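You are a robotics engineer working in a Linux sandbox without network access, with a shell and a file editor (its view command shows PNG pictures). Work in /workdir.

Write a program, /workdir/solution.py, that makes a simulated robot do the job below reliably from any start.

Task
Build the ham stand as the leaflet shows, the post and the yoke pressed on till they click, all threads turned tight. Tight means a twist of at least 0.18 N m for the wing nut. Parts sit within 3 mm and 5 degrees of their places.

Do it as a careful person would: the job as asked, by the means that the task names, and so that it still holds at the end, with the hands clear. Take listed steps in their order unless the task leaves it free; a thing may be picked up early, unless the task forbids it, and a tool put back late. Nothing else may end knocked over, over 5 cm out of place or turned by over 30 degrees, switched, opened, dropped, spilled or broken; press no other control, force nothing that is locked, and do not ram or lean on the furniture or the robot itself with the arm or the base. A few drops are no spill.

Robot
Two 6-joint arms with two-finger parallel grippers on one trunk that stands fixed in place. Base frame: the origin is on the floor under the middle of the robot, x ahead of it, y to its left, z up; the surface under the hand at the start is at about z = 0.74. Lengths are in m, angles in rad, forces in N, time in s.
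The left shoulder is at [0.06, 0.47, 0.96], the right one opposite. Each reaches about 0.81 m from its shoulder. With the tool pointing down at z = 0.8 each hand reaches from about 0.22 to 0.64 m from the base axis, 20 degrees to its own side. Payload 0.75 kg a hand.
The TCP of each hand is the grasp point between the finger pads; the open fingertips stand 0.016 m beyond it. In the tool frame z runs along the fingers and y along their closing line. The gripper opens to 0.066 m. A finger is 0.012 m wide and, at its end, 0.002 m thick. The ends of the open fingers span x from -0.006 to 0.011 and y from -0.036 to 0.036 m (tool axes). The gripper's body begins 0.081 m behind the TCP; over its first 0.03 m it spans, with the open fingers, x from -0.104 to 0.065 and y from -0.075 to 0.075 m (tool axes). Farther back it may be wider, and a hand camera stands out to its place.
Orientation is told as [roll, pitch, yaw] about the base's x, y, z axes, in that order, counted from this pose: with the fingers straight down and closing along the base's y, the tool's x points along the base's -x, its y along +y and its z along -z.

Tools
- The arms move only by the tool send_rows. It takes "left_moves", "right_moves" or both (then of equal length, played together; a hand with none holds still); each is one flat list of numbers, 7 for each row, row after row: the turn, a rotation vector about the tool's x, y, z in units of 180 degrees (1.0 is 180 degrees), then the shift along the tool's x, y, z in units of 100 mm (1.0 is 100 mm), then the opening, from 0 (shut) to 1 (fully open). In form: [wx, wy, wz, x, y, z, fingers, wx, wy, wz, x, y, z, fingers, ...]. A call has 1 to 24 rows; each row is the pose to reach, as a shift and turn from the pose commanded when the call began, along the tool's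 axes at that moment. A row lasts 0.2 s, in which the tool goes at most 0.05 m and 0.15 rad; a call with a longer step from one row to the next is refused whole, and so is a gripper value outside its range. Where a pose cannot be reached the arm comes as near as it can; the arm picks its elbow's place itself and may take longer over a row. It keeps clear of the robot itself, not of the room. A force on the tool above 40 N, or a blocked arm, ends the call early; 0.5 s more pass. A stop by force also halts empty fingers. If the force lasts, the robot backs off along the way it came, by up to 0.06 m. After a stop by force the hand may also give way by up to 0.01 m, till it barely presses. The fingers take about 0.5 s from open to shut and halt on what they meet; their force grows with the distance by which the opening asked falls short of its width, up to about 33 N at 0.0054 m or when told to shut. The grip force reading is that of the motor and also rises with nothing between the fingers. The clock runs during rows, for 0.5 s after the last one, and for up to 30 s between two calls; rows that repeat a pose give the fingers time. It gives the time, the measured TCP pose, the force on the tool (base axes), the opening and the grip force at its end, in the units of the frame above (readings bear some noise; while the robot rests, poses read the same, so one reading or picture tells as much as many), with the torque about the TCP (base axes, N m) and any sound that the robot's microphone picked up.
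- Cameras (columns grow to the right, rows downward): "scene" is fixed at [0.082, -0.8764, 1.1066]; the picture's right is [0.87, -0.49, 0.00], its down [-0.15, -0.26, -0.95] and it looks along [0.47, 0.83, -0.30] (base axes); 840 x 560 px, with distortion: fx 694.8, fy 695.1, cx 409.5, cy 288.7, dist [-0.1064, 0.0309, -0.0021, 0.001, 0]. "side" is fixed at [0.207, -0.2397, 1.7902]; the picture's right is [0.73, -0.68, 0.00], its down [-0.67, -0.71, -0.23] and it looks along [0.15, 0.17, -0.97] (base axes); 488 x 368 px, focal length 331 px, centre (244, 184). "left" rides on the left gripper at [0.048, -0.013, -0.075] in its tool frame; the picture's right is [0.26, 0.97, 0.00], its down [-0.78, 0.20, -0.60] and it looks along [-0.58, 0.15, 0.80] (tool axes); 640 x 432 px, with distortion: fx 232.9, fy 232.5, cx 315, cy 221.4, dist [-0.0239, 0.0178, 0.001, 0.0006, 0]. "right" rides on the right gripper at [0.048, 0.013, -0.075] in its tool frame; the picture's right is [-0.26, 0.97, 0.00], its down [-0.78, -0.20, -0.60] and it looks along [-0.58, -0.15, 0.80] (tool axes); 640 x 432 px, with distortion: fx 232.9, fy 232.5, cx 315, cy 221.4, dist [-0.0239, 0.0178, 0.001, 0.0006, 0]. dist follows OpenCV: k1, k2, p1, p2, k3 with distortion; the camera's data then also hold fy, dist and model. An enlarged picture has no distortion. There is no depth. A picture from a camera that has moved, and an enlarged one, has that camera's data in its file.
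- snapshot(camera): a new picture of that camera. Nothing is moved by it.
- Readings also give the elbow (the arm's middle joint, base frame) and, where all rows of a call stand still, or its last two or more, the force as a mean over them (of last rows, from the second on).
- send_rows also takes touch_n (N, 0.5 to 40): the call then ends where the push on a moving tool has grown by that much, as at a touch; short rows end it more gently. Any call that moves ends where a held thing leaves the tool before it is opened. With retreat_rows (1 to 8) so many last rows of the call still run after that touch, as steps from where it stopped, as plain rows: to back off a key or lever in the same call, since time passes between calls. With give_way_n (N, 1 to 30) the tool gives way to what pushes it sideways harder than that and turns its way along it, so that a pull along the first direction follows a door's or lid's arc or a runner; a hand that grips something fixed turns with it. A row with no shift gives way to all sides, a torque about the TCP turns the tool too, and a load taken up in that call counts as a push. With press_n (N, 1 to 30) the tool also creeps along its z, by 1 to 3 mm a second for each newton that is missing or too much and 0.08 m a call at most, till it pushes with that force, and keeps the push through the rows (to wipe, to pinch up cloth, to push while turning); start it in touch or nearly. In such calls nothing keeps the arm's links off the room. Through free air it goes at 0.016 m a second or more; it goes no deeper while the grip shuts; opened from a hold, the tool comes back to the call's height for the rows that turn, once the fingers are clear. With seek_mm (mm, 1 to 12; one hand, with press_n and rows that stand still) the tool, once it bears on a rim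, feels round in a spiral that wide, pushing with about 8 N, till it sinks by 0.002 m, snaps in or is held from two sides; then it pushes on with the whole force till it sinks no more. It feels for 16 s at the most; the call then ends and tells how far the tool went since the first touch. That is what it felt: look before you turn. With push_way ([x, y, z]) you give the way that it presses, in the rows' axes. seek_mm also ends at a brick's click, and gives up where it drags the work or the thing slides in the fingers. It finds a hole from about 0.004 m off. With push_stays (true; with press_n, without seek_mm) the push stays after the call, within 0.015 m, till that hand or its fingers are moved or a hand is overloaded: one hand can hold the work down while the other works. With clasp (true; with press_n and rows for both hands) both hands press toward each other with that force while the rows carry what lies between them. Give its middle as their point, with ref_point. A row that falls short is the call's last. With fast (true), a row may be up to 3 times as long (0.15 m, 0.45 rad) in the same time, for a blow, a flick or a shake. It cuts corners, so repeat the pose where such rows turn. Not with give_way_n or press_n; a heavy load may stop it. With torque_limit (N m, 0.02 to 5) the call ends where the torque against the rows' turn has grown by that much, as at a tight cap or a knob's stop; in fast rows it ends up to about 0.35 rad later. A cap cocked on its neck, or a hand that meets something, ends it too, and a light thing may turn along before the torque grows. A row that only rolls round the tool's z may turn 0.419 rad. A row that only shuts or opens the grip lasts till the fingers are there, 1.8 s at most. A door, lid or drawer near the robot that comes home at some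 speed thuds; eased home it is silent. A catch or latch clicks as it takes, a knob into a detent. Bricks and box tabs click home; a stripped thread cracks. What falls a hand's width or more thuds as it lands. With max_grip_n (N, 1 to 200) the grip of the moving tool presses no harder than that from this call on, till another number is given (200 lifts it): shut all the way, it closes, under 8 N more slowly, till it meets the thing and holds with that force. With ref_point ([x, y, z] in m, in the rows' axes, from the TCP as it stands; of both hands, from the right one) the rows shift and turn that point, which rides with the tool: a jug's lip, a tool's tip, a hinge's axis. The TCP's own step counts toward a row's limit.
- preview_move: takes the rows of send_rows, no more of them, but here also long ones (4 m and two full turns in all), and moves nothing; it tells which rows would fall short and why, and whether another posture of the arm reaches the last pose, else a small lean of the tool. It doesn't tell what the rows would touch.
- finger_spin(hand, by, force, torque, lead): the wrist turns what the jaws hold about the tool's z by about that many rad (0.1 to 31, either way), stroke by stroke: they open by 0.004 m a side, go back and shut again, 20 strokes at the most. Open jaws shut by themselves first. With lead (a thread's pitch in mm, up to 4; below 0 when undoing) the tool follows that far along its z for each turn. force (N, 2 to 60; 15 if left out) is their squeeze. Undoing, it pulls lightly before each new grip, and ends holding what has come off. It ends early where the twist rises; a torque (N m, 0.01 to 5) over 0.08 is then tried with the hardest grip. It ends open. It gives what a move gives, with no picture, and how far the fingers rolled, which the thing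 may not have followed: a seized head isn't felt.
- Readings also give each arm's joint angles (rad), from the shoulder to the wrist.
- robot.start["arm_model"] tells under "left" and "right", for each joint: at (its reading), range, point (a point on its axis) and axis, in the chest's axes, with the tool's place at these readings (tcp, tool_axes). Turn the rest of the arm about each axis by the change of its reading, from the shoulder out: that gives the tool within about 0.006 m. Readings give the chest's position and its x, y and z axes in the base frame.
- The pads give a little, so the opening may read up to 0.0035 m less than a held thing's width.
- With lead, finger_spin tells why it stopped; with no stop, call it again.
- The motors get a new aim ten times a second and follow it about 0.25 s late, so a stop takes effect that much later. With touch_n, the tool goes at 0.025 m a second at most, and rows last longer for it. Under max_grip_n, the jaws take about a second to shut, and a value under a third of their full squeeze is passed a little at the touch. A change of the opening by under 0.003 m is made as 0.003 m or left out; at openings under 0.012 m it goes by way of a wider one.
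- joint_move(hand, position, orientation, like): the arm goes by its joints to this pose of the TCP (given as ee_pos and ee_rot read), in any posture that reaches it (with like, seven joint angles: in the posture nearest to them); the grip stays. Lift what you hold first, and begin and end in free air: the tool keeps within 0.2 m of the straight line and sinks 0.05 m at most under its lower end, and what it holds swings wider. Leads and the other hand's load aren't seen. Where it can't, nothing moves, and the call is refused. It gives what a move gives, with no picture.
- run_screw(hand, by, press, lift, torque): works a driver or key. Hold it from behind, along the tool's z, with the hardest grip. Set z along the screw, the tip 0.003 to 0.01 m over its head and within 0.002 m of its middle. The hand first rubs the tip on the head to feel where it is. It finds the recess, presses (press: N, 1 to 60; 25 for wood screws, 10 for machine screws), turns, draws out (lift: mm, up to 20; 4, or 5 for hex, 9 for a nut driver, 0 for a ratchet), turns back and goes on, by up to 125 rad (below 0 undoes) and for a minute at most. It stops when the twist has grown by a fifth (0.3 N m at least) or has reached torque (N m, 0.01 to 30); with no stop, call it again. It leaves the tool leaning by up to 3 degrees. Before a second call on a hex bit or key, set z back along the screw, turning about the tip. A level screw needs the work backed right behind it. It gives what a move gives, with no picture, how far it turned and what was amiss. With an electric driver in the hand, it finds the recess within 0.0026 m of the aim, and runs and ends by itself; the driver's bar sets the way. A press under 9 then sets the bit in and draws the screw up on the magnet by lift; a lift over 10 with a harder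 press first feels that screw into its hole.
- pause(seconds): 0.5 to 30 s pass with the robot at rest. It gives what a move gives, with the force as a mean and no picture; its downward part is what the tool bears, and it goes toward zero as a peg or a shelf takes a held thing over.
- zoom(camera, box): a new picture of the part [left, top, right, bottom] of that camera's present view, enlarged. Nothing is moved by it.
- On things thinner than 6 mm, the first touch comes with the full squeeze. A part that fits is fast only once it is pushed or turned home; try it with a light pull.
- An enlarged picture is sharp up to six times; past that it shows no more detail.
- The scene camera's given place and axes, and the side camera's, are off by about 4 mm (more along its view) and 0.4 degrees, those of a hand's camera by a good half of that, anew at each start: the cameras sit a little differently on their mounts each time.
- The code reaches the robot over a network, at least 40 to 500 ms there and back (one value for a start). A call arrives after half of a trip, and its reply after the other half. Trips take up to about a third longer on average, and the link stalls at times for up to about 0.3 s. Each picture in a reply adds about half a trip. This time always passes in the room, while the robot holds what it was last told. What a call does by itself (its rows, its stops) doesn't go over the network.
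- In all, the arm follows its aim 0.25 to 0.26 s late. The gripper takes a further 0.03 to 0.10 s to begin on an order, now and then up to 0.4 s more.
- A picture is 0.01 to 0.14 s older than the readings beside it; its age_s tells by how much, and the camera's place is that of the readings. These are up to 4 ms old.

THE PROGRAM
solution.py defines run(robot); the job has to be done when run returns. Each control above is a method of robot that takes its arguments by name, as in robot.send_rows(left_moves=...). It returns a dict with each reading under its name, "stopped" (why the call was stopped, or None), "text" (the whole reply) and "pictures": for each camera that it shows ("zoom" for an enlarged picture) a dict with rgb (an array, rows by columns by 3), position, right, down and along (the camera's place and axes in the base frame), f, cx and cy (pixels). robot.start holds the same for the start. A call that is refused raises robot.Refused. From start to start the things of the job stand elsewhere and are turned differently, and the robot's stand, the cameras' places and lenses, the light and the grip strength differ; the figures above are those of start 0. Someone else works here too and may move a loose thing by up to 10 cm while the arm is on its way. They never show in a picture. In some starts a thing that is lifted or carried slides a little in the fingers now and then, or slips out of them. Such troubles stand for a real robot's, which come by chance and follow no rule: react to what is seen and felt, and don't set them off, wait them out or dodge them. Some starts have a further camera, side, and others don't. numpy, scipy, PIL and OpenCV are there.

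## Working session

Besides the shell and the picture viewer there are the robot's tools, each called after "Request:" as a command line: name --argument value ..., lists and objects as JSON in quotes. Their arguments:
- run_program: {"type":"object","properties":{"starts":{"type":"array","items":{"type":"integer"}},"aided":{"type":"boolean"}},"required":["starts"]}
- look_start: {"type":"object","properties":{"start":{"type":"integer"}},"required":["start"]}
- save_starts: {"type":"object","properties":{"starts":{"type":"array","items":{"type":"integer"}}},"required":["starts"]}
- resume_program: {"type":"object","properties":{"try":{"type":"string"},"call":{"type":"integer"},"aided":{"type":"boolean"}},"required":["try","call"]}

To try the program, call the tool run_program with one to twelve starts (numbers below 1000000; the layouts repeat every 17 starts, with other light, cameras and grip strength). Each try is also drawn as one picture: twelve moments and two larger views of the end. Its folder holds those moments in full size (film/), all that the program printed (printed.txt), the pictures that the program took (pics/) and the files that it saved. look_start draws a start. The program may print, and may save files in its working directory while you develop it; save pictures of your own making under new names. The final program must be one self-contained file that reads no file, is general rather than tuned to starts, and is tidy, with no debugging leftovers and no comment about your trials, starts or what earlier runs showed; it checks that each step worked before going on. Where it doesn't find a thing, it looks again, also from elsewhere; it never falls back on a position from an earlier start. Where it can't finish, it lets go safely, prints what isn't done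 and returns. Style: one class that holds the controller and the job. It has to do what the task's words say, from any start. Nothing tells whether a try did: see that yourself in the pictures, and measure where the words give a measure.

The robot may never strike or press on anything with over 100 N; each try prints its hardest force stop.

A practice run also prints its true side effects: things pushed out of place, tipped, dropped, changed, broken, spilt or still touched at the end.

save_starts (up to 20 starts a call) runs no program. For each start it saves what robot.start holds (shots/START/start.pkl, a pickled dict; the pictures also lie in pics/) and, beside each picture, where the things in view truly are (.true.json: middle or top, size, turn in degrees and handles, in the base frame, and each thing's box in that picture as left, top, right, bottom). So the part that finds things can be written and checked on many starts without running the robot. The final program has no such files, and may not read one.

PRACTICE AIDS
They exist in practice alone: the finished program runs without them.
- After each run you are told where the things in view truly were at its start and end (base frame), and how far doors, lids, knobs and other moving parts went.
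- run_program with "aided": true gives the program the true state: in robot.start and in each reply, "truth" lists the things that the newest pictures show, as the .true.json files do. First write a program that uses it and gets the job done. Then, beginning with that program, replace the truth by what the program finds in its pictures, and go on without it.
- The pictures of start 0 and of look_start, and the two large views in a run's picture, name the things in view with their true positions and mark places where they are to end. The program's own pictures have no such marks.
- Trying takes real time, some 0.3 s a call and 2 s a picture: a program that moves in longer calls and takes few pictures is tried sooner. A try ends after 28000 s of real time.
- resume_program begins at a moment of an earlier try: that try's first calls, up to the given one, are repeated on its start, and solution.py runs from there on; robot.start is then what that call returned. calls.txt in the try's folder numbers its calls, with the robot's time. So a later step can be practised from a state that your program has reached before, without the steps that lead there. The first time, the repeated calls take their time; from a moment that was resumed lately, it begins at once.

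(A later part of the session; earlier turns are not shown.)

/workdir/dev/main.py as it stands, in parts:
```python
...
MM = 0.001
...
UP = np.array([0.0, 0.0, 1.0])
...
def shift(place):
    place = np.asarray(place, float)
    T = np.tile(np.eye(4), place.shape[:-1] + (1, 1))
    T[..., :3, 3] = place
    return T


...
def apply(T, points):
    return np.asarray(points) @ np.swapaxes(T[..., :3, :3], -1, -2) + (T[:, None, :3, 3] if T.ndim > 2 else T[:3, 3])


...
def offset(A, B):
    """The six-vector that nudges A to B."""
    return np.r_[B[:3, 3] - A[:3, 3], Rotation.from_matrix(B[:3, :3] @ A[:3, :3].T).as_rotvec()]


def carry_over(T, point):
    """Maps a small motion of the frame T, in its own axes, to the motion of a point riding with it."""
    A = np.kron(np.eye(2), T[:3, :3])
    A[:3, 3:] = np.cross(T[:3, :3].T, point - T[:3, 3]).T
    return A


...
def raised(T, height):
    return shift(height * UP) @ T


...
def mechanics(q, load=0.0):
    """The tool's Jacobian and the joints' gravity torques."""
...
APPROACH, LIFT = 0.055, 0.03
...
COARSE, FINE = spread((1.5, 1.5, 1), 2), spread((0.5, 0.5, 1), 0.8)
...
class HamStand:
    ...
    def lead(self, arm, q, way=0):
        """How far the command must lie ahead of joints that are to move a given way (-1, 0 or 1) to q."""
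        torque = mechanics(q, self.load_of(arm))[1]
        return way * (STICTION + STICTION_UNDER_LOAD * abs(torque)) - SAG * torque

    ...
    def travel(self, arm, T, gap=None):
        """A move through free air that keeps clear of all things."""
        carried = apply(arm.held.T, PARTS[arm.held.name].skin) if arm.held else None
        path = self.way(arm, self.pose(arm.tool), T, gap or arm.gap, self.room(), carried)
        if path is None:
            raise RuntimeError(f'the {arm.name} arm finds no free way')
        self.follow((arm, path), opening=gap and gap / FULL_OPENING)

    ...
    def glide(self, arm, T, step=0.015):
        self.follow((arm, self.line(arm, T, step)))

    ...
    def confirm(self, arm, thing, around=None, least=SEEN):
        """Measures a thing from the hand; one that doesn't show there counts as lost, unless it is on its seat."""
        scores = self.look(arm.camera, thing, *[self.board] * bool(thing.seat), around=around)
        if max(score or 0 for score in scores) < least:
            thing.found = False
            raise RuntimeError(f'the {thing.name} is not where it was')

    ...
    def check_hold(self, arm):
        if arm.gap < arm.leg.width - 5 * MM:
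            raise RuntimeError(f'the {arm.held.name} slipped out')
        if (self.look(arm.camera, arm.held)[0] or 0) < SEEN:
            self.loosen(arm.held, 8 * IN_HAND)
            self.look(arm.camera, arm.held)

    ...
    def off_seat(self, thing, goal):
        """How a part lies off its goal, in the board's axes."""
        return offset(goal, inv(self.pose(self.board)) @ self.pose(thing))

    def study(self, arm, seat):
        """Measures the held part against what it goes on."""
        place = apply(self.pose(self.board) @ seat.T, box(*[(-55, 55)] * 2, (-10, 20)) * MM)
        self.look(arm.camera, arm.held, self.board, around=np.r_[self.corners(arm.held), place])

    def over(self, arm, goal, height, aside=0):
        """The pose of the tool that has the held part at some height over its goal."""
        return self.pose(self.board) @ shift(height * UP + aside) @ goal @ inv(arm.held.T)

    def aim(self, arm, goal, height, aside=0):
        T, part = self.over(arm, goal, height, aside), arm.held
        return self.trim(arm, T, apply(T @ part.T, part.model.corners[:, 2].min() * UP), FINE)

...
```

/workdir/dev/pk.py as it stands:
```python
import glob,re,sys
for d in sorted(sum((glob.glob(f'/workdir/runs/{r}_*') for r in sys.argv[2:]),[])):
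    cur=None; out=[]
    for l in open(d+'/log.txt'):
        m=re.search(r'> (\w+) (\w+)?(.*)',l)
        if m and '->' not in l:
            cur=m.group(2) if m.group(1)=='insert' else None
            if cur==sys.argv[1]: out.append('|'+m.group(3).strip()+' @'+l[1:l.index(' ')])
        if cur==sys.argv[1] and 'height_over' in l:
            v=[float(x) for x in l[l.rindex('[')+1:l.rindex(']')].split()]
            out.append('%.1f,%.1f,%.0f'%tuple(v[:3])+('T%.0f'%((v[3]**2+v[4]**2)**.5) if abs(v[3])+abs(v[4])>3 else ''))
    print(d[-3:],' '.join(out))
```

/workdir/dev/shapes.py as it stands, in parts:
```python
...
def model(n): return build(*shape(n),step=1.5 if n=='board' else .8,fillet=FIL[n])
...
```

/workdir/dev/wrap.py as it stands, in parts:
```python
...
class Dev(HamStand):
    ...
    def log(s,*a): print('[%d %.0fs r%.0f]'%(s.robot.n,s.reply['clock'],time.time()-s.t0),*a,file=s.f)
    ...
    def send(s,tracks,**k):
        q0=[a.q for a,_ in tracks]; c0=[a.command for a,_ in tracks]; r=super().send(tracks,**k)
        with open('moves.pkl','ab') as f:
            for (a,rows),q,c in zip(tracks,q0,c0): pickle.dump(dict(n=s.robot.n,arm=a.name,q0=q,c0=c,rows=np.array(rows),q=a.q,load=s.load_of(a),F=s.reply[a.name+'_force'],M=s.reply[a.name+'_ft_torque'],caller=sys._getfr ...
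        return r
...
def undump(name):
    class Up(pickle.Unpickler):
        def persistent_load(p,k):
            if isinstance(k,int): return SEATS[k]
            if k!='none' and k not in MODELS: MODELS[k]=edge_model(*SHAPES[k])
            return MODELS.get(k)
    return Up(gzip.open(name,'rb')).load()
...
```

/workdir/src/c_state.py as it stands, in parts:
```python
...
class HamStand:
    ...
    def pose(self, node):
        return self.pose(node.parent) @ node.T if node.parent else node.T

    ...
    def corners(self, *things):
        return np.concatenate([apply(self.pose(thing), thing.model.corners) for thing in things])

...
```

```bash
cd /workdir; cat dev/wrap.py; cat dev/lg.sh; cat dev/x4.py
```

```text
"""dev wrapper: logs, overlays, checkpoints"""
import sys,time,pickle,glob,os,traceback,gzip
import main
from main import *
np.set_printoptions(linewidth=200,suppress=True,precision=2)
TRUE=dict(board='ham stand board',ring='glide ring',cradle='swivel cradle',post='wooden post',brace='wooden brace',yoke='hoof yoke',bar='clamp bar',nut='wing nut')
class Spy:
    def __init__(s,r): s.r=r; s.start=r.start; s.Refused=r.Refused; s.n=0; s.log=None
    def __getattr__(s,k):
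        f=getattr(s.r,k)
        def g(**a):
            r=f(**a); s.n+=1; s.last=r
            odd=[l for l in r.get('text','').split('\n') if l.strip() and not l.startswith(('clock','left_','right_','chest','left joints','right joints'))]; keys={a:r[a] for a in r if a not in s.start and 'mean force' not in a and 'joints allow' not in a}
            if k not in('zoom','snapshot') and (odd or keys or r.get('stopped')): s.log('  !!',k,r.get('stopped'),keys,' | '.join(odd)[:400])
            return r
        return g
class Dev(HamStand):
    def __init__(s,robot,run=None,call=None):
        s.f=open('log.txt','w',buffering=1); s.t0=time.time(); s.np_=0; s.view=None; s.reply=robot.start
        spy=Spy(robot); spy.log=s.log
        if run:
            s.robot=spy; spy.n=call; s.__dict__.update(undump(glob.glob(f'/workdir/runs/{run}*/state{call:03d}.pkl')[0])); s.view=None
            for t in s.things: t.__dict__.setdefault('fast',bool(t.seat))
            reattach(s)
            for a in s.arms: a.__dict__.setdefault('leg',None)
        else: super().__init__(spy)
        ff=main.fit_edges
        def fe(view,model,guess,cov,screens):
            r=ff(view,model,guess,cov,screens)
            if r: r.guess=guess; r.cov=cov
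            s.fits.append((model,r,screens,guess)); return r
        main.fit_edges=fe; s.fits=[]
    def log(s,*a): print('[%d %.0fs r%.0f]'%(s.robot.n,s.reply['clock'],time.time()-s.t0),*a,file=s.f)
    def flush(s):
        v=s.view
        if v is not None:
            im=((v.rgb[...,::-1]/255.)**.7*255).astype(np.uint8).copy()
            for pix,col in v.marks:
                for u in pix: cv2.circle(im,tuple(np.rint(u*16).astype(int)),11,col,-1,cv2.LINE_AA,4)
            cv2.putText(im,'%d %s %s'%(v.id,v.camera.name,' '.join(v.notes)),(3,14),0,.45,(0,0,0),3); cv2.putText(im,'%d %s %s'%(v.id,v.camera.name,' '.join(v.notes)),(3,14),0,.45,(0,255,255),1)
            cv2.imwrite('v%03d.jpg'%v.id,im,[1,88])
    def take(s,camera,points=None):
        v=super().take(camera,points); v.id=s.robot.n; v.marks=[]; v.notes=[]; s.view=v; s.flush()
        s.dump('snap%03d.pkl'%v.id,shot=Bag(rgb=v.rgb,f=v.f,centre=v.centre,T=v.T,camera=camera)); return v
    def mark(s,view,model,T,screens,col,note):
        view.marks.append((edge_points(view,model,T,screens,4).pixels,col)); view.notes.append(note); s.view=view; s.flush()
    def update(s,A,fit):
        C=A@s.P@A.T; g=fit.pull; H=fit.information
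        try: s.m2=g@np.linalg.lstsq(H+H@C@H,g,rcond=1e-12)[0]
        except Exception: s.m2=-1
        s.used=fit; super().update(A,fit)
    def measure(s,view,thing):
        s.fits=[]; s.used=None; r=super().measure(view,thing)
        if r is not None:
            f=s.used or s.fits[0][1]; d=offset(f.guess,f.T); d[:3]=apply(f.T,thing.model.centre)-apply(f.guess,thing.model.centre)
            s.log('   v%d %s %s'%(view.id,view.camera.name,thing.name),' '.join('%.2f'%x[1].score for x in s.fits if x[1]),'n',f.count,'d',(d*np.r_[[1e3]*3,[57.3]*3]).round(1),'m2 %.0f'%s.m2 if s.used else 'REJ','MOVED' if len(s.fits)>1 and s.used is s.fits[1][1] else '')
            s.mark(view,s.fits[0][0],s.pose(thing),s.screens(view,thing),(255,0,255) if s.used else (0,0,255),'%s %.2f'%(thing.name,r))
        return r
    def measure_fingers(s,arm):
        s.fits=[]; T=arm.camera.T.copy(); super().measure_fingers(arm)
        s.log('fingers',[f[1] and '%.2f'%f[1].score for f in s.fits],offset(T,arm.camera.T)*1e3)
        s.mark(s.view,s.fits[-1][0],s.pose(arm.tool),[],(255,0,255),'fingers')
    def try_guess(s,view,thing,T):
        f=super().try_guess(view,thing,T); s.log('   guess v%d'%view.id,thing.name,T[:2,3],f and '%.2f %d'%(f.score,f.count)); return f
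    def blobs_like(s,view,thing):
        b=super().blobs_like(view,thing); s.log('  blobs v%d'%view.id,thing.name,[(round(float(m[0][0]),2),m[0][1][:2,3].round(2).tolist()) for m in b]); return b
    def follow(s,*paths,**k):
        super().follow(*paths,**k)
        for arm,p in paths: s.log('  follow',arm.name,'miss',((arm.q-p[-1])*1e3).round(1),'mm',((tool_of(arm.q)-tool_of(p[-1]))[:3,3]*1e3).round(1),'F',s.reply[arm.name+'_force'])
    def send(s,tracks,**k):
        q0=[a.q for a,_ in tracks]; c0=[a.command for a,_ in tracks]; r=super().send(tracks,**k)
        with open('moves.pkl','ab') as f:
            for (a,rows),q,c in zip(tracks,q0,c0): pickle.dump(dict(n=s.robot.n,arm=a.name,q0=q,c0=c,rows=np.array(rows),q=a.q,load=s.load_of(a),F=s.reply[a.name+'_force'],M=s.reply[a.name+'_ft_torque'],caller=sys._getframe(1).f_code.co_name,free=sys._getframe(1).f_locals.get('free')),f)
        return r
    def report(s):
        for t in s.things:
            T=s.pose(t); s.log('thing',t.name,t.found,(apply(T,t.model.centre)*1e3).round(1),'yaw %.1f'%np.degrees(np.arctan2(T[1,0],T[0,0])),'tilt %.1f'%np.degrees(tilt(T)))
        for a in s.arms: s.log('arm',a.name,np.degrees(a.errors[:12]),'base',offset(a.shoulder,a.parent.T)*1e3,'tool',offset(np.eye(4),a.tool.T)*1e3)
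    def dump(s,name,**more):
        d={k:v for k,v in s.__dict__.items() if k not in('robot','f','t0','view','fits','used','args','shot','error','assembly')}; d.update(more); d['reply']={k:v for k,v in s.reply.items() if k!='pictures'}
        names={id(t.model):t.name for t in s.things}; names.update({id(c.lens.rgb):'none' for c in s.cameras.values()}); names.update({id(c.lens.channels):'none' for c in s.cameras.values()})
        names.update({id(x):k for k,x in enumerate(SEATS)})
        class Pk(pickle.Pickler):
            def persistent_id(p,o): return names.get(id(o))
        with gzip.open(name,'wb',1) as f: Pk(f).dump(d)
    def save(s,tag='',**more):
        s.dump('state%03d.pkl'%s.robot.n,**more); s.log('SAVED',tag)
def reattach(s):
    for t in s.things:
        if t.parent is not None and t.parent is not s.board and t.seat: t.T=inv(s.pose(s.board))@s.pose(t); t.parent=s.board
    s.assembly=joined([(s.board.model,UPRIGHT)]+[(t.model,t.T) for t in s.things if t.__dict__.get('fast')])
MODELS={}
def undump(name):
    class Up(pickle.Unpickler):
        def persistent_load(p,k):
            if isinstance(k,int): return SEATS[k]
            if k!='none' and k not in MODELS: MODELS[k]=edge_model(*SHAPES[k])
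            return MODELS.get(k)
    return Up(gzip.open(name,'rb')).load()
def snap(run,k,cls=HamStand):
    """state and view as they were when picture k was taken"""
    s=cls.__new__(cls); s.__dict__.update(undump(glob.glob(f'/workdir/runs/{run}*/snap{k:03d}.pkl')[0])); w=s.shot; reattach(s)
    v=view_of(dict(rgb=w.rgb,f=w.f,cx=w.centre[0]+.5,cy=w.centre[1]+.5,position=w.T[:3,3],right=w.T[:3,0],down=w.T[:3,1],along=w.T[:3,2])); v.camera=w.camera; v.colours=None
    return s,v
def paint(v,items,up=1):
    im=cv2.resize(((v.rgb[...,::-1]/255.)**.7*255).astype(np.uint8),None,fx=up,fy=up,interpolation=cv2.INTER_CUBIC)
    for m,T,sc in items:
        for u in edge_points(v,m,T,sc,3).pixels: cv2.circle(im,tuple(np.rint(((u+.5)*up-.5)*16).astype(int)),10,(255,0,255),-1,cv2.LINE_AA,4)
    return im
def _trace(name,fmt):
    def f(s,*a,**k):
        s.log('>',name,fmt(s,*a,**k)); s.dump('state%03d.pkl'%s.robot.n,args=a); return getattr(HamStand,name)(s,*a,**k)
    setattr(Dev,name,f)
def _leg(l): return '%s g%d seat %d'%(l.arm.name,l.index[1],bool(l.seat))+' goal %s'%l.goal[:3,3].round(3)
_trace('pick',lambda s,t,l:t.name+' '+_leg(l)+' lean %.0f'%np.degrees(tilt(s.pose(t)@l.hold)))
_trace('set_down',lambda s,t,l:t.name)
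_trace('insert',lambda s,t,l:t.name+' lean %.0f'%np.degrees(tilt(l.goal@l.hold)))
_trace('press_home',lambda s,t:t.name)
_trace('slide',lambda s,p:'%s -> %s'%(apply(p[0],MORTISE*MM).round(3),apply(p[-1],MORTISE*MM).round(3)))
def _wrap(name,fmt):
    def f(s,*a,**k):
        r=getattr(HamStand,name)(s,*a,**k); s.log('  ',name,fmt(s,r,*a,**k)); return r
    setattr(Dev,name,f)
U=np.r_[[1e3]*3,[57.3]*3]
_wrap('set_fingers',lambda s,r,a,g:'%s ask %.1f gap %.1f F %.1f'%(a.name,g*1e3,a.gap*1e3,s.reply[a.name+'_grip_force']))
_wrap('height_over',lambda s,r,a,seat,goal:(s.off_seat(a.held,goal)*U).round(1))
_wrap('set_fast',lambda s,r,t,f:f and (t.name,(s.off_seat(t,t.seat.T)*U).round(1)))
_wrap('centre',lambda s,r,t,h:round(h*1e3,1))
_wrap('push',lambda s,r,a,T,f,*b,**k:'%s N: left %s F %s'%(f,(offset(T,s.pose(a.tool))*U).round(1),s.reply[a.name+'_force']))
_wrap('press',lambda s,r,a,f,p:'%s N: F %s z %.1f'%(f,s.reply[a.name+'_force'],s.pose(a.tool)[2,3]*1e3))
def _trim(s,arm,T,point,tol):
    e=lambda:(carry_over(shift(s.pose(arm.tool)[:3,3]),point)@offset(s.pose(arm.tool),T)*U).round(1); a=e(); q=arm.q
    r=HamStand.trim(s,arm,T,point,tol); s.log('   trim',a,'->',*((e(),((arm.q-q)*1e3).round(0)) if r else ['ok'])); return r
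Dev.trim=_trim
def _study(s,arm,seat):
    HamStand.study(s,arm,seat); t=arm.held; A=s.sensitivity(t,s.board,apply(s.pose(t),t.model.corners[:,2].min()*UP))[:2]; s.log('   doubt %.2f'%(1e3*np.sqrt(np.trace(A@s.P@A.T))))
Dev.study=_study

def _step(s):
    try: return HamStand.step(s)
    except Exception as e:
        s.log('TROUBLE',e,[(x.name,x.lineno) for x in traceback.extract_tb(e.__traceback__) if 'main' in x.filename]); s.dump('state%03d.pkl'%s.robot.n,args=()); raise
Dev.step=_step
def _survey(s):
    if s.robot.n==0: HamStand.survey(s); s.report(); s.save()
Dev.survey=_survey
_trace('tighten',lambda s,t:'')
_trace('inspect',lambda s:'')
_trace('find',lambda s,t:t.name)
_wrap('roll',lambda s,r,a,q,g,**k:'to %.2f q6 %.3f M %.2f gap %.1f'%(q,a.q[5],s.twist(a),a.gap*1e3))
_wrap('find_on_seat',lambda s,r,c,t:r)
def go(robot,*a,cls=Dev):
    s=cls(robot,*a); main.PATIENCE=6
    try: s.work()
    except Exception: traceback.print_exc(file=sys.stdout)
    s.report(); s.save()
#!/bin/bash
# usage: lg.sh run from to [regex to drop]
awk -v a=$2 -v b=$3 '{n=substr($1,2)+0} n>=a && n<=b' /workdir/runs/$1*/log.txt | grep -vE "] thing |] arm |blobs|guess|${4:-zzzz}" | sed -E 's/ r[0-9]+\]/]/; s/ +/ /g; s/\[ /[/g; s/-0\. /0 /g; s/np\.float64//g' | cut -c1-${5:-170}
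from dry import *
run,lo,hi=sys.argv[1],int(sys.argv[2]),int(sys.argv[3]); s=load(run,int(sys.argv[4]))
f=open(glob.glob('/workdir/runs/'+run+'*')[0]+'/moves.pkl','rb')
while True:
    try: m=pickle.load(f)
    except EOFError: break
    if lo<=m['n']<=hi:
        a=[x for x in s.arms if x.name==m['arm']][0]; P=lambda q:(s.pose(a.parent)@tool_of(q[:6]+a.slip))[:3,3].round(3)
        print(m['n'],m['arm'],m['caller'],m['F'],m['M'],'q0',m['q0'],'end',m['q'],P(m['q']))
        last=None
        for r in m['rows']:
            if last is None or abs(r-last).max()>.02: print('   ',r,P(r))
            last=r
```

```bash
cd /workdir; for p in cradle post brace yoke bar; do echo $p; python3 dev/pk.py $p 030 | cut -c1-150; done; cat > dev/st1.py <<'E'
import glob,re,numpy as np
np.set_printoptions(linewidth=200,suppress=True,precision=2)
R=[]
for d in glob.glob('/workdir/runs/030_*')+glob.glob('/workdir/runs/028_*'):
    L=open(d+'/log.txt').read().split('\n')
    for a,b in zip(L,L[1:]):
        if 'follow' in a and 'trim' in b and 'ok' not in b:
            v=lambda s:[np.array([float(x) for x in m.split()]) for m in re.findall(r'\[([-\d. e]+)\]',s[s.index(']')+1:])]
            try: miss=v(a)[0]; e0,e1,dq=v(b)
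            except Exception: continue
            R.append(np.r_[miss,dq,e0,e1])
R=np.array(R); print(len(R))
for j in range(6):
    want=R[:,6+j]-R[:,j]
    for lo,hi in ((0,.6),(.6,2),(2,4),(4,8),(8,20),(20,100)):
        k=(abs(want)>=lo)&(abs(want)<hi)
        if k.sum()>3:
            m=R[k,j]*np.where(lo>0,np.sign(want[k]),1); print(j+1,(lo,hi),k.sum(),'over %.2f sd %.2f'%(m.mean(),m.std()),end=' | ')
    print()
E
python3 dev/st1.py
```

```text
cradle
136 |lean 10 @277 0.6,-1.1,3 0.8,0.0,-0
137 |lean 40 @169 -0.5,-0.3,6 -0.7,0.1,0
138 |lean 40 @160 0.2,-0.0,6 0.7,-0.3,-0
139 |lean 20 @202 -0.5,-0.4,4 -0.4,-0.1,1
140 |lean 0 @155 -0.3,0.1,7 -0.2,-0.3,2 0.3,1.1,2 0.2,1.1,4 |lean 0 @178 0.3,-0.6,5 -0.2,-0.2,0
142 |lean 30 @214 2.1,0.6,12 -0.2,0.2,4 -0.6,0.6,1
144 
145 
146 |lean 0 @223 0.1,-0.2,7 0.8,0.5,2 0.5,0.8,1
148 |lean 0 @257 -0.3,-0.4,6 -0.0,0.5,1
150 |lean 0 @154 0.1,0.2,5 0.7,-0.1,2 0.7,1.0,0
151 |lean 0 @145 -0.5,-0.0,7 -0.3,-0.1,1
post
136 |lean 55 @325 -0.3,-0.0,13 -0.9,-0.1,1 -0.4,0.7,1 -0.8,0.6,1
137 |lean 55 @200 -0.0,-0.0,14 -0.8,0.6,1 -0.7,0.4,0
138 |lean 60 @210 -1.1,0.5,18 -1.4,0.4,18 -0.2,-0.4,14 -0.7,0.0,2 -0.6,-0.3,1
139 |lean 55 @253 -0.6,0.2,14 -0.6,0.5,2 -0.9,0.2,2 -0.4,0.1,1
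140 |lean 60 @207 -0.2,-0.4,13 -1.0,-0.6,2 -0.9,-0.5,1
142 |lean 70 @249 -0.5,2.6,19 -0.2,-0.2,12 -0.9,0.7,2 -1.1,0.7,1 -0.6,0.7,-0
144 
145 
146 |lean 80 @255 0.9,-0.5,12 1.4,0.3,2 1.7,0.3,2 1.0,0.1,-0
148 |lean 60 @285 0.5,0.1,12 1.0,0.5,2 0.7,0.3,1 0.8,0.0,-0
150 |lean 60 @186 -0.0,0.3,14 -0.9,-0.0,2 -0.6,0.2,0
151 |lean 60 @175 0.2,0.4,12 0.8,0.1,1 0.2,0.3,0 0.5,0.2,1
brace
136 |lean 30 @404 -0.5,1.1,18 -0.5,0.9,18 -0.8,0.2,10 -0.3,-0.1,0
137 |lean 30 @252 -0.9,0.6,18 -0.7,0.5,18 -0.4,-0.2,14 -0.3,-0.1,0
138 |lean 30 @289 -0.3,-0.0,12 -0.4,-0.3,0
139 |lean 20 @311 -1.5,2.2,19 -0.5,1.3,18 -0.5,0.1,14 -0.6,-0.3,0
140 |lean 30 @276 0.1,3.3,19 -0.4,0.8,18 0.2,0.7,17 -0.9,0.4,14 -0.8,0.5,1
142 |lean 30 @311 -0.5,-0.3,13 -0.0,-0.5,0
144 
145 
146 |lean 40 @328 -0.0,0.2,13 0.1,0.6,0
148 |lean 30 @347 0.1,0.8,18 0.0,0.9,18 -0.2,0.2,13 -0.2,0.3,0
150 |lean 40 @253 0.2,1.2,18 0.1,0.6,14 0.1,0.5,0
151 |lean 40 @251 -0.8,-0.1,13 -0.1,0.6,1
yoke
136 |lean 0 @439 -0.5,0.8,14 0.0,-0.2,6 0.0,-0.3,2 0.0,0.3,-0
137 |lean 60 @289 0.5,0.2,9 -0.1,0.4,1 0.1,0.6,1 0.3,0.7,-0
138 |lean 65 @319 -1.4,1.6,16 -1.3,-0.0,15 0.0,-0.2,10 -0.5,-0.4,2 -0.4,-0.2,2 -0.4,-0.4,1
139 |lean 20 @374 0.2,0.1,10 -0.1,1.1,1 -0.4,0.9,1 0.3,0.2,2
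140 |lean 65 @340 0.5,-0.3,12 0.1,-0.3,6 0.6,-0.2,2 0.5,0.1,2T2 0.0,-0.2,0
142 |lean 60 @343 -0.9,0.9,14 -0.5,0.9,14 -0.4,0.4,10 -0.6,0.5,1 -0.2,0.5,-0
144 
145 
146 |lean 75 @357 -0.2,-0.0,12 0.2,0.1,1 -0.5,0.5,-0
148 |lean 65 @386 0.2,-0.6,9 -0.6,-0.8,1 0.2,-0.3,2 0.0,-0.1,-0
150 |lean 65 @312 -0.2,0.3,9 -0.1,0.3,2 0.1,0.2,1
151 |lean 70 @293 0.6,-0.6,9 0.1,-0.5,2 0.0,-0.2,2T2 0.1,-0.6,1
bar
136 |lean 10 @471 0.0,-0.1,18 -0.7,0.6,0
137 |lean 0 @346 0.2,0.1,16 -0.4,-0.1,0
138 |lean 10 @366 -0.9,0.9,16 -0.7,0.4,-0
139 |lean 10 @420 -0.2,0.3,19 -0.2,0.5,16 0.6,0.0,1
140 |lean 0 @375 0.7,-0.6,14 -0.5,-0.5,-0
142 |lean 0 @380 -0.1,0.2,18 0.1,-0.3,0
144 
145 
146 |lean 0 @390
148 |lean 0 @420 0.8,-0.1,16 0.1,0.6,0
150 |lean 10 @341 -1.0,0.8,18 0.0,0.8,0
151 |lean 0 @329 1.1,-0.2,15 1.0,-1.1,1
929
1 (0, 0.6) 882 over 0.08 sd 0.80 | 1 (4, 8) 8 over -2.67 sd 1.30 | 1 (8, 20) 31 over -7.45 sd 4.49 | 1 (20, 100) 6 over -26.58 sd 33.56 | 
2 (0, 0.6) 522 over -0.39 sd 1.19 | 2 (0.6, 2) 7 over 1.90 sd 2.79 | 2 (2, 4) 64 over 0.78 sd 2.91 | 2 (4, 8) 87 over 0.16 sd 3.14 | 2 (8, 20) 203 over -2.42 sd 4.69 | 2 (20, 100) 45 over -4.26 sd 10.94 | 
3 (0, 0.6) 467 over -1.01 sd 2.95 | 3 (2, 4) 13 over 1.65 sd 4.23 | 3 (4, 8) 183 over -0.52 sd 3.68 | 3 (8, 20) 171 over -1.54 sd 4.06 | 3 (20, 100) 88 over -4.79 sd 6.81 | 
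4 (0, 0.6) 106 over -0.28 sd 2.48 | 4 (0.6, 2) 262 over 0.03 sd 2.47 | 4 (2, 4) 193 over 0.20 sd 3.28 | 4 (4, 8) 200 over 0.13 sd 4.19 | 4 (8, 20) 134 over 0.15 sd 4.26 | 4 (20, 100) 29 over 1.42 sd 6.29 | 
5 (0, 0.6) 36 over 1.40 sd 3.51 | 5 (0.6, 2) 86 over 0.47 sd 4.07 | 5 (2, 4) 120 over -0.44 sd 4.22 | 5 (4, 8) 241 over -0.58 sd 3.64 | 5 (8, 20) 331 over -1.44 sd 4.31 | 5 (20, 100) 104 over -2.71 sd 4.61 | 
6 (0, 0.6) 91 over -0.03 sd 1.40 | 6 (0.6, 2) 216 over 0.75 sd 2.59 | 6 (2, 4) 186 over 0.66 sd 2.95 | 6 (4, 8) 195 over 0.09 sd 3.60 | 6 (8, 20) 167 over -0.89 sd 4.96 | 6 (20, 100) 69 over -0.40 sd 5.15 | 
```

```bash
cd /workdir; cat >> dev/st1.py <<'E'
print('free only')
R=R[(abs(R[:,14])<3)&(abs(R[:,15:18]).max(1)<3)]
print(len(R))
for j in range(6):
    want=R[:,6+j]-R[:,j]
    for lo,hi in ((0,.6),(.6,2),(2,4),(4,8),(8,20),(20,100)):
        k=(abs(want)>=lo)&(abs(want)<hi)
        if k.sum()>3:
            m=R[k,j]*np.where(lo>0,np.sign(want[k]),1); print(j+1,(lo,hi),k.sum(),'%.1f~%.1f'%(np.median(m),1.48*np.median(abs(m-np.median(m)))),end=' | ')
    print()
h0=np.hypot(R[:,12],R[:,13]);h1=np.hypot(R[:,18],R[:,19]); big=(abs(R[:,6:9]-R[:,:3])>.7).any(1)
for name,k in (('wrist',~big),('big',big)):
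  for lo,hi in ((0,.8),(.8,1.3),(1.3,2),(2,9)):
    kk=k&(h0>=lo)&(h0<hi); print(name,lo,hi,kk.sum(),np.percentile(h1[kk],[25,50,75,90]))
E
python3 dev/st1.py | sed -n '/free only/,$p'; dev/lg.sh 030_start146 170 200 'v[0-9]+ |doubt' 150
```

```text
free only
507
1 (0, 0.6) 489 0.0~0.0 | 1 (4, 8) 7 -2.7~0.9 | 1 (8, 20) 9 -9.7~3.0 | 
2 (0, 0.6) 373 0.0~0.0 | 2 (0.6, 2) 6 0.2~1.6 | 2 (2, 4) 63 1.1~3.0 | 2 (4, 8) 58 0.2~3.3 | 2 (8, 20) 6 0.2~1.5 | 
3 (0, 0.6) 228 0.0~0.0 | 3 (2, 4) 13 0.6~3.7 | 3 (4, 8) 173 -0.8~3.8 | 3 (8, 20) 91 -1.3~4.4 | 
4 (0, 0.6) 53 -0.3~1.0 | 4 (0.6, 2) 135 0.1~1.9 | 4 (2, 4) 113 -0.5~2.8 | 4 (4, 8) 122 -0.1~3.4 | 4 (8, 20) 77 -0.5~3.4 | 4 (20, 100) 7 1.7~3.1 | 
5 (0, 0.6) 28 1.2~3.6 | 5 (0.6, 2) 70 0.9~3.7 | 5 (2, 4) 92 -0.4~4.1 | 5 (4, 8) 177 -0.4~3.6 | 5 (8, 20) 130 -1.4~3.8 | 5 (20, 100) 10 0.7~4.0 | 
6 (0, 0.6) 53 0.0~0.6 | 6 (0.6, 2) 139 0.6~2.8 | 6 (2, 4) 118 0.9~3.3 | 6 (4, 8) 127 0.8~3.3 | 6 (8, 20) 60 -0.5~3.5 | 6 (20, 100) 10 0.2~4.4 | 
wrist 0 0.8 1 [1.14 1.14 1.14 1.14]
wrist 0.8 1.3 40 [0.49 0.79 1.01 1.56]
wrist 1.3 2 29 [0.4  0.6  0.86 1.33]
wrist 2 9 19 [0.48 0.73 1.03 1.31]
big 0 0.8 94 [0.45 0.71 1.03 1.35]
big 0.8 1.3 115 [0.47 0.72 1.16 1.58]
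big 1.3 2 145 [0.57 0.92 1.34 1.86]
big 2 9 64 [0.78 1.1  1.6  2.38]
[170 384s] > insert ring lean 0
[171 388s] follow left miss [-1.5 1.8 -3.1 -1.2 5.1 4.9] mm [-0.9 -0.5 0 ] F [-3.3, 3.0, -1.7]
[175 393s] follow left miss [-0.1 -1.3 0.4 1. 6.2 -0.4] mm [-0.7 1. 0.6] F [-7.5, 6.7, -0.6]
[177 396s] follow left miss [0. 1.5 0. 0.4 -1.1 0 ] mm [0.1 0. -0.8] F [3.6, -2.7, -0.9]
[177 396s] trim [0.7 -0.9 -4. -0.2 -0.2 0 ] -> [0 -0.1 0.8 -0.1 -0.1 0. ] [0. 9. 0. 0. -12. 0.]
[178 396s] trim [-0.2 0 0.8 0 0 0. ] -> ok
[179 399s] follow left miss [0. -10.4 0. 0.8 0.3 0.1] mm [1.2 -1. 5.5] F [-5.1, 4.8, 1.9]
[179 399s] trim [-0.2 0 -8.2 0 0 0. ] -> [-1.3 1.1 -5.5 0.2 0.2 0. ] [0. 5. 0. 0. -11. 0.]
[180 399s] height_over [0.9 1.3 20.6 0.2 -0.2 0 ]
[181 402s] follow left miss [0. -0.7 0. 0.6 2.6 -0.2] mm [-0.2 0.4 0.4] F [-2.0, 2.5, -1.9]
[181 402s] trim [-1.1 1. 4.4 0.2 0.2 0. ] -> [0.2 -0.4 -0.4 -0.1 -0.1 0. ] [0. -9. 0. 0. 16. 0.]
[183 404s] follow left miss [0. 0. 0. 0 7.2 0.3] mm [-1. 1. 0.] F [-3.9, 3.3, 0.1]
[183 404s] trim [0.8 -0.8 -0.9 -0.2 -0.2 0. ] -> [1.1 -1.1 -0.9 -0.3 -0.3 0. ] [0. 0. 0. 0. 2. 0.]
[184 404s] trim [0.3 -0.7 -1.1 -0.2 -0.1 0. ] -> ok
[185 408s] follow left miss [0. -8. -2. 0.9 3.8 0.6] mm [0.9 -0.7 4.8] F [-6.6, 6.9, 1.6]
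[185 408s] trim [0.4 -0.7 -10.1 -0.2 -0.1 0. ] -> [-0.9 0.7 -4.8 0. 0. 0. ] [0. 11. -2. 0. -14. 0.]
[186 408s] height_over [0.5 0.8 20. 0. 0. 0 ]
[187 411s] follow left miss [0. -14. -2. -1.4 7.5 0.5] mm [0.8 -1.1 7.9] F [-6.2, 7.2, 3.2]
[187 411s] trim [-0.8 0.6 -8. 0 0. 0. ] -> [-0.8 1.3 -8. 0.1 0 0 ] [0. 1. -2. -2. 0. 0.]
[188 411s] height_over [0.4 0.5 19.8 0.2 3.9 -0.1]
[189 414s] follow left miss [-2.5 2. 0.8 0.7 -3.8 -4. ] mm [-0.7 -1. -1.3] F [2.8, -3.0, -2.7]
[189 414s] trim [-0.4 0.8 5.1 -3.8 0.6 0.1] -> [0.5 0.8 0.8 -0.3 0.1 -0.2] [19. -38. 58. -56. -58. 37.]
[190 414s] trim [-0.1 0.2 -0.2 -0.5 0.1 0 ] -> ok
[191 417s] follow left miss [0. -7.5 -4. 0.3 8. -0.9] mm [0.7 -0.6 5. ] F [-9.7, 9.2, 1.5]
[191 417s] trim [-0.1 0.1 -9.2 -0.5 0.1 0 ] -> [-0.6 0.7 -5.1 -0.6 0. 0 ] [0. 10. -4. 0. -5. 0.]
[192 417s] height_over [1.1 0.3 20.3 0.2 0.6 0.1]
[193 420s] follow left miss [0. 1.1 -2. 0.4 4. 0.7] mm [-0.2 0.3 0 ] F [-5.0, 5.5, -1.6]
[193 420s] trim [-0.1 1.2 4.7 -0.6 0.2 -0.1] -> [0.2 -0.3 0. -0.9 0.2 0.1] [0. -8. -2. 4. 15. 0.]
[195 423s] follow left miss [0. 6.2 -1. 1. -4.6 0.3] mm [0.4 -0.1 -3. ] F [7.5, -7.9, -1.2]
[195 423s] trim [1. -1.1 -0.9 -1.1 0.2 0. ] -> [-0.3 0.2 3. -0.9 0.5 0. ] [0. 8. -1. 0. -13. 0.]
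[197 426s] follow left miss [0. 3.9 -2. -1.1 2.3 -0.3] mm [-0.4 0.1 -1.5] F [1.8, -2.0, -1.3]
[197 426s] trim [-0.7 0.6 2.5 -0.9 0.6 0 ] -> [0.5 -0.1 1.5 -1.1 0.3 0 ] [0. -1. -2. -2. 10. 0.]
[198 428s] follow left miss [0. -6. -6.4 -3.3 11.4 4.6] mm [0.1 -1. 4.9] F [-3.8, 3.1, 2.9]
[198 428s] trim [0.5 -0.3 -7.5 -1.1 0.3 0 ] -> [0.2 1. -5.1 -0.3 0.9 0.2] [0. -6. 21. -4. -33. 7.]
[199 428s] height_over [0.5 0.3 19.5 1.8 9.5 -0.2]
[200 431s] follow left miss [-7.6 -11.4 2.5 2.1 10.8 -1.1] mm [-3.7 -1.9 5.1] F [-0.3, -0.4, 4.9]
[200 431s] trim [0.3 -1.5 -7.8 -9.2 2.8 0.2] -> [0.8 0.8 -7.8 -0.9 0.9 -0.6] [52. -48. 106. -164. -122. 129.]
```

```bash
cd /workdir; cat dev/ed.py; cat dev/mk.py; cat > dev/exp1.py <<'E'
import wrap,sys,traceback
from wrap import *
class Exp(Dev):
    def circle_down(s,arm,T,point,radius,rows=20):
        here,J=s.pose(arm.tool),mechanics(arm.q+arm.slip)[0]
        weigh=carry_over(shift(here[:3,3]),point)/FINE[:,None]
        def solver(mask):
            A=weigh@J*mask
            return np.linalg.solve(A.T@A+np.eye(6)/0.1**2,A.T)
        step=solver((0,1,0,1,1,1))@weigh@offset(here,T)
        sway=solver((0,0,0,1,1,1))[:,:2]/FINE[:2]
        k=np.arange(rows+1)
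        path=arm.q+k[:,None]/rows*step
        wob=radius*np.minimum(1,(rows-k)/4)[:,None]*np.c_[np.cos(k*np.pi/2.5),np.sin(k*np.pi/2.5)]@sway.T
        way=np.sign(step)*([0,1,0,0,0,0] if radius else 1)
        cmds=[q+s.lead(arm,q,way)+w for q,w in zip(path,wob)]
        cmds+=[cmds[-1]]*2+[path[-1]+s.lead(arm,path[-1])]
        q0=arm.q
        s.send([(arm,np.c_[cmds,np.full(len(cmds),arm.opening)])])
        s.log('  circle',(step*1e3).round(0),(abs(wob).max(0)*1e3).round(0),'miss',((arm.q-path[-1])*1e3).round(0))
    def insert(s,thing,leg):
        arm,seat,goal=leg.arm,leg.seat,inv(s.pose(s.board))@leg.goal
        s.travel(arm,s.over(arm,goal,seat.depth+LIFT,seat.sideways)); s.check_hold(arm); s.confirm(arm,s.board); s.study(arm,seat)
        s.glide(arm,s.over(arm,goal,seat.depth+0.006,seat.sideways),0.008)
        for n in range(TRIALS):
            radius=RADII[n%len(RADII)]*MM; aside=[0,1.0][n//len(RADII)%2]*MM*np.array([np.cos(2.4*n),np.sin(2.4*n),0])
            for _ in range(3):
                s.study(arm,seat)
                if not s.aim(arm,goal,seat.depth+0.003,aside): break
            s.study(arm,seat); h=s.off_seat(thing,goal)*U; T0=thing.T.copy()
            T=s.over(arm,goal,seat.depth-0.0045,aside); s.circle_down(arm,T,apply(T@thing.T,thing.model.corners[:,2].min()*UP),radius)
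            s.study(arm,seat); e=s.off_seat(thing,goal)*U
            print('r%.1f hover %4.1f %4.1f %4.1f |%.1f| -> %4.1f %4.1f %4.1f tilt %.0f pivot %.1f total %.0f'%(radius*1e3,*h[:3],np.hypot(*h[:2]),*e[:3],np.hypot(*e[3:5]),np.degrees(norm(offset(T0,thing.T)[3:5])),np.degrees(norm(offset(inv(leg.hold),thing.T)[3:5]))))
            s.glide(arm,raised(s.pose(arm.tool),seat.depth+0.004-e[2]*MM),0.003)
        raise SystemError
TRIALS=12; RADII=[0,1.5,2.5]
def go(robot,run,call):
    s=Exp(robot,run,call); a=s.args
    try: s.insert(*a)
    except SystemError: pass
    except Exception: traceback.print_exc(file=sys.stdout)
E
cat > solution.py <<'E'
import sys; sys.path.insert(0,'/workdir/dev')
import exp1
def run(robot): exp1.go(robot,'030_start146',170)
E
ls runs | tail -14; ls runs/030_start146/state*
```

```text
def sub(f,a,b,n=1):
    f=f if '/' in f else __import__('glob').glob('/workdir/src/'+f+'_*.py')[0]
    t=open(f).read(); assert t.count(a)==n,(f,a,t.count(a)); open(f,'w').write(t.replace(a,b))
import glob
open('/workdir/dev/main.py','w').write(''.join(open(f).read() for f in sorted(glob.glob('/workdir/src/?_*.py'))))
028_start134
029_start134
030_start136
030_start137
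030_start138
030_start139
030_start140
030_start142
030_start144
030_start145
030_start146
030_start148
030_start150
030_start151
runs/030_start146/state036.pkl
runs/030_start146/state045.pkl
runs/030_start146/state055.pkl
runs/030_start146/state066.pkl
runs/030_start146/state076.pkl
runs/030_start146/state085.pkl
runs/030_start146/state094.pkl
runs/030_start146/state098.pkl
runs/030_start146/state100.pkl
runs/030_start146/state105.pkl
runs/030_start146/state118.pkl
runs/030_start146/state128.pkl
runs/030_start146/state159.pkl
runs/030_start146/state170.pkl
runs/030_start146/state214.pkl
runs/030_start146/state223.pkl
runs/030_start146/state243.pkl
runs/030_start146/state255.pkl
runs/030_start146/state278.pkl
runs/030_start146/state289.pkl
runs/030_start146/state298.pkl
runs/030_start146/state308.pkl
runs/030_start146/state318.pkl
runs/030_start146/state328.pkl
runs/030_start146/state347.pkl
runs/030_start146/state357.pkl
runs/030_start146/state378.pkl
runs/030_start146/state390.pkl
runs/030_start146/state391.pkl
runs/030_start146/state396.pkl
runs/030_start146/state444.pkl
runs/030_start146/state446.pkl
runs/030_start146/state494.pkl
runs/030_start146/state496.pkl
runs/030_start146/state544.pkl
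runs/030_start146/state546.pkl
runs/030_start146/state594.pkl
runs/030_start146/state596.pkl
runs/030_start146/state644.pkl
runs/030_start146/state646.pkl
runs/030_start146/state694.pkl
runs/030_start146/state697.pkl
```

Request:
resume_program --try "030_start146" --call 170

```text
start 146: the program ran to its end; ended at 558 s after 96 calls; force stops 0; side effects: ham glide is still touched; picture: runs/031_start146/film.png
truly, at the start (base frame, m): ham stand board middle [0.585, 0.056, 0.764], turned -89.0 degrees; glide ring middle [0.354, 0.212, 0.744], turned -171.0 degrees; swivel cradle middle [0.376, 0.397, 0.76], turned -176.0 degrees; wooden brace middle [0.43, 0.124, 0.749], turned -96.0 degrees; clamp bar middle [0.406, -0.289, 0.747], turned -120.0 degrees; wooden post middle [0.437, -0.018, 0.754], turned -103.0 degrees; hoof yoke middle [0.555, -0.203, 0.756], turned 87.0 degrees; wing nut middle [0.497, 0.43, 0.751], turned -74.0 degrees; wing nut middle [0.456, 0.27, 0.751], turned 88.0 degrees; sealing ring middle [0.425, -0.39, 0.76], turned 90.0 degrees; star disc middle [0.51, -0.39, 0.761], turned 90.0 degrees; disc board middle [0.51, -0.39, 0.749], turned -90.0 degrees
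truly, at the end (base frame, m): ham stand board middle [0.415, 0.004, 0.764], turned -96.0 degrees; glide ring middle [0.427, 0.092, 0.796], turned 45.0 degrees; swivel cradle middle [0.376, 0.397, 0.76], turned -176.0 degrees; wooden brace middle [0.66, 0.322, 0.749], turned -59.0 degrees; clamp bar middle [0.406, -0.289, 0.747], turned -120.0 degrees; wooden post middle [0.56, 0.36, 0.754], turned 46.0 degrees; hoof yoke middle [0.556, -0.298, 0.756], turned -84.0 degrees; wing nut middle [0.497, 0.43, 0.751], turned -74.0 degrees; wing nut middle [0.456, 0.27, 0.751], turned 88.0 degrees; sealing ring middle [0.425, -0.39, 0.76], turned 90.0 degrees; handle knob middle [0.415, -0.52, 0.749], turned 90.0 degrees; star disc middle [0.51, -0.39, 0.761], turned 90.0 degrees; disc board middle [0.51, -0.39, 0.749], turned -90.0 degrees; cross handle middle [0.42, -0.635, 0.747], turned -84.0 degrees; leaflet middle [0.829, 0.01, 0.873], turned -82.0 degrees; ribbon disc middle [0.595, -0.39, 0.761], turned 90.0 degrees
r0.0 hover -0.4  0.3 23.6 |0.5| -> -0.9 -0.8 16.9 tilt 0 pivot 0.0 total 1
r1.5 hover -0.3 -0.1 24.8 |0.3| -> -0.1  0.1 16.0 tilt 1 pivot 0.0 total 1
r2.5 hover -0.1  0.2 23.8 |0.2| -> -0.4 -0.1 14.7 tilt 1 pivot 0.0 total 1
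r0.0 hover  1.1  1.6 23.6 |2.0| ->  1.2  1.5 21.0 tilt 1 pivot 0.0 total 1
r1.5 hover -1.7 -0.3 24.0 |1.8| -> -0.6  0.3 16.0 tilt 0 pivot 0.0 total 0
r2.5 hover  0.9 -0.5 25.1 |1.0| -> -0.0 -0.0 14.9 tilt 1 pivot 0.0 total 0
r0.0 hover -0.6 -0.1 23.8 |0.6| ->  1.1  1.4 21.2 tilt 0 pivot 0.0 total 0
r1.5 hover -0.8 -0.6 21.4 |1.1| -> -0.3  0.1 15.7 tilt 1 pivot 0.0 total 0
r2.5 hover  0.3 -0.2 24.1 |0.4| -> -0.3  0.1 16.3 tilt 1 pivot 0.0 total 0
r0.0 hover -0.7  0.2 24.3 |0.8| -> -0.1  0.4 19.7 tilt 0 pivot 0.0 total 0
r1.5 hover  0.4 -0.1 23.3 |0.4| -> -0.3 -1.1 16.2 tilt 1 pivot 0.0 total 0
r2.5 hover  0.2  1.0 23.7 |1.0| -> -0.6  0.2 15.5 tilt 1 pivot 0.0 total 0
```

```bash
cd /workdir; cat > solution.py <<'E'
import sys; sys.path.insert(0,'/workdir/dev')
import exp1,glob,wrap
CASES=[('030_start144',145),('030_start136',131),('030_start146',255),('030_start146',328),('030_start146',357),('030_start140',375),('030_start140',155)]
def run(robot):
    run,call=min(CASES,key=lambda c:abs(wrap.undump('/workdir/runs/%s/state%03d.pkl'%c)['reply']['clock']-robot.start['clock']))
    print(run,call); exp1.TRIALS=8; exp1.RADII=[2.0]
    exp1.go(robot,run,call)
E
sed -i 's/aside=\[0,1.0\]\[n\/\/len(RADII)%2\]/aside=[0,1.0,0.5,1.5][n\/\/len(RADII)%4]/' dev/exp1.py; grep -c '0.5,1.5' dev/exp1.py
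```

```text
1
```

Request:
resume_program --try "030_start144" --call 145

```text
start 144: the program ran to its end; ended at 428 s after 75 calls; force stops 0; side effects: ham glide is still touched; picture: runs/032_start144/film.png
truly, at the start (base frame, m): ham stand board middle [0.593, 0.102, 0.764], turned -91.0 degrees; glide ring middle [0.494, 0.458, 0.744], turned 21.0 degrees; swivel cradle middle [0.382, 0.23, 0.76], turned -107.0 degrees; wooden brace middle [0.399, 0.142, 0.749], turned -81.0 degrees; clamp bar middle [0.636, -0.25, 0.747], turned 3.0 degrees; wooden post middle [0.364, -0.052, 0.754], turned -104.0 degrees; hoof yoke middle [0.524, -0.185, 0.756], turned -143.0 degrees; wing nut middle [0.454, 0.374, 0.751], turned -98.0 degrees; wing nut middle [0.379, 0.373, 0.751], turned -82.0 degrees; sealing ring middle [0.425, -0.39, 0.76], turned 90.0 degrees; star disc middle [0.51, -0.39, 0.761], turned 90.0 degrees; disc board middle [0.51, -0.39, 0.749], turned -90.0 degrees
truly, at the end (base frame, m): ham stand board middle [0.42, -0.119, 0.764], turned -91.0 degrees; glide ring middle [0.42, -0.029, 0.796], turned 111.0 degrees; swivel cradle middle [0.382, 0.23, 0.76], turned -107.0 degrees; wooden brace middle [0.38, 0.459, 0.749], turned 74.0 degrees; clamp bar middle [0.636, -0.25, 0.747], turned 3.0 degrees; wooden post middle [0.562, 0.398, 0.754], turned 59.0 degrees; hoof yoke middle [0.558, -0.501, 0.756], turned -90.0 degrees; wing nut middle [0.454, 0.374, 0.751], turned -98.0 degrees; wing nut middle [0.379, 0.373, 0.751], turned -82.0 degrees; sealing ring middle [0.425, -0.39, 0.76], turned 90.0 degrees; handle knob middle [0.415, -0.52, 0.749], turned 90.0 degrees; star disc middle [0.51, -0.39, 0.761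], turned 90.0 degrees; disc board middle [0.51, -0.39, 0.749], turned -90.0 degrees; cross handle middle [0.42, -0.635, 0.747], turned -84.0 degrees; ribbon disc middle [0.595, -0.39, 0.761], turned 90.0 degrees; churro press foot middle [0.545, -0.59, 0.758], turned 90.0 degrees
030_start144 145
r2.0 hover  0.2 -0.1 24.1 |0.3| ->  0.4 -0.8 15.9 tilt 5 pivot 4.5 total 6
r2.0 hover -1.4  0.9 24.8 |1.7| ->  0.4  0.1 16.5 tilt 0 pivot 0.1 total 6
r2.0 hover  0.7 -0.4 24.3 |0.8| ->  0.9  0.3 15.4 tilt 1 pivot 0.0 total 6
r2.0 hover  1.4  1.2 25.1 |1.9| ->  1.0  0.2 14.9 tilt 1 pivot 0.0 total 6
r2.0 hover  0.1 -0.5 24.3 |0.5| -> -0.0 -0.6 16.4 tilt 0 pivot 0.0 total 6
r2.0 hover  0.5 -0.4 25.4 |0.6| ->  0.5  0.2 15.4 tilt 0 pivot 0.0 total 6
r2.0 hover -0.4  1.2 24.4 |1.3| -> -0.2 -0.3 16.4 tilt 0 pivot 0.0 total 6
r2.0 hover -0.7 -0.8 24.2 |1.1| -> -0.3 -0.6 16.5 tilt 1 pivot 0.0 total 6
```

Request:
resume_program --try "030_start136" --call 131

```text
start 136: the program ran to its end; ended at 383 s after 70 calls; force stops 0; side effects: ham glide is still touched; picture: runs/033_start136/film.png
truly, at the start (base frame, m): ham stand board middle [0.568, -0.052, 0.764], turned -89.0 degrees; glide ring middle [0.367, 0.166, 0.744], turned 39.0 degrees; swivel cradle middle [0.387, 0.295, 0.76], turned -95.0 degrees; wooden brace middle [0.326, -0.08, 0.749], turned -104.0 degrees; clamp bar middle [0.288, -0.294, 0.747], turned -1.0 degrees; wooden post middle [0.4, -0.295, 0.754], turned -118.0 degrees; hoof yoke middle [0.55, -0.368, 0.776], turned -77.0 degrees; wing nut middle [0.329, 0.076, 0.751], turned 80.0 degrees; wing nut middle [0.425, 0.06, 0.751], turned 74.0 degrees; folded blue t-shirt middle [0.4, 0.475, 0.771], turned -89.0 degrees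; folded white t-shirt middle [0.41, 0.48, 0.75], turned -91.0 degrees
truly, at the end (base frame, m): ham stand board middle [0.461, -0.138, 0.764], turned -82.0 degrees; glide ring middle [0.449, -0.051, 0.799], turned 137.0 degrees; swivel cradle middle [0.387, 0.295, 0.76], turned -95.0 degrees; wooden brace middle [0.32, -0.16, 0.749], turned -134.0 degrees; clamp bar middle [0.288, -0.294, 0.747], turned -1.0 degrees; wooden post middle [0.377, -0.422, 0.754], turned -178.0 degrees; hoof yoke middle [0.55, -0.368, 0.776], turned -77.0 degrees; wing nut middle [0.329, 0.076, 0.751], turned 80.0 degrees; wing nut middle [0.42, 0.137, 0.751], turned 47.0 degrees; sealing ring middle [0.375, -0.54, 0.76], turned 90.0 degrees; star disc middle [0.46, -0.54, 0.761], turned 90.0 degrees; leaflet middle [0.774, -0.162, 0.873], turned -91.0 degrees; disc board middle [0.46, -0.54, 0.749], turned -90.0 degrees; handle knob middle [0.365, -0.67, 0.749], turned 90.0 degrees; ribbon disc middle [0.545, -0.54, 0.761], turned 90.0 degrees
030_start136 131
r2.0 hover  0.6  0.1 23.3 |0.6| ->  0.1 -0.3 16.2 tilt 0 pivot 0.0 total 0
r2.0 hover -1.6  1.4 24.1 |2.2| -> -0.8 -0.4 13.0 tilt 1 pivot 0.0 total 0
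r2.0 hover -0.0 -0.2 25.0 |0.2| ->  0.2 -0.6 14.7 tilt 1 pivot 0.0 total 0
r2.0 hover  0.9  1.2 25.1 |1.5| ->  0.0 -0.3 14.0 tilt 9 pivot 7.1 total 7
r2.0 hover -0.3 -0.4 24.6 |0.4| ->  0.2 -0.1 15.8 tilt 2 pivot 0.0 total 7
r2.0 hover  0.4 -0.1 23.4 |0.4| ->  0.8  0.1 15.5 tilt 1 pivot 0.0 total 7
r2.0 hover -0.5  0.1 23.0 |0.6| ->  0.9  0.2 15.1 tilt 0 pivot 0.0 total 7
r2.0 hover -0.8 -1.2 22.8 |1.4| ->  0.3 -0.2 16.9 tilt 1 pivot 0.0 total 7
```

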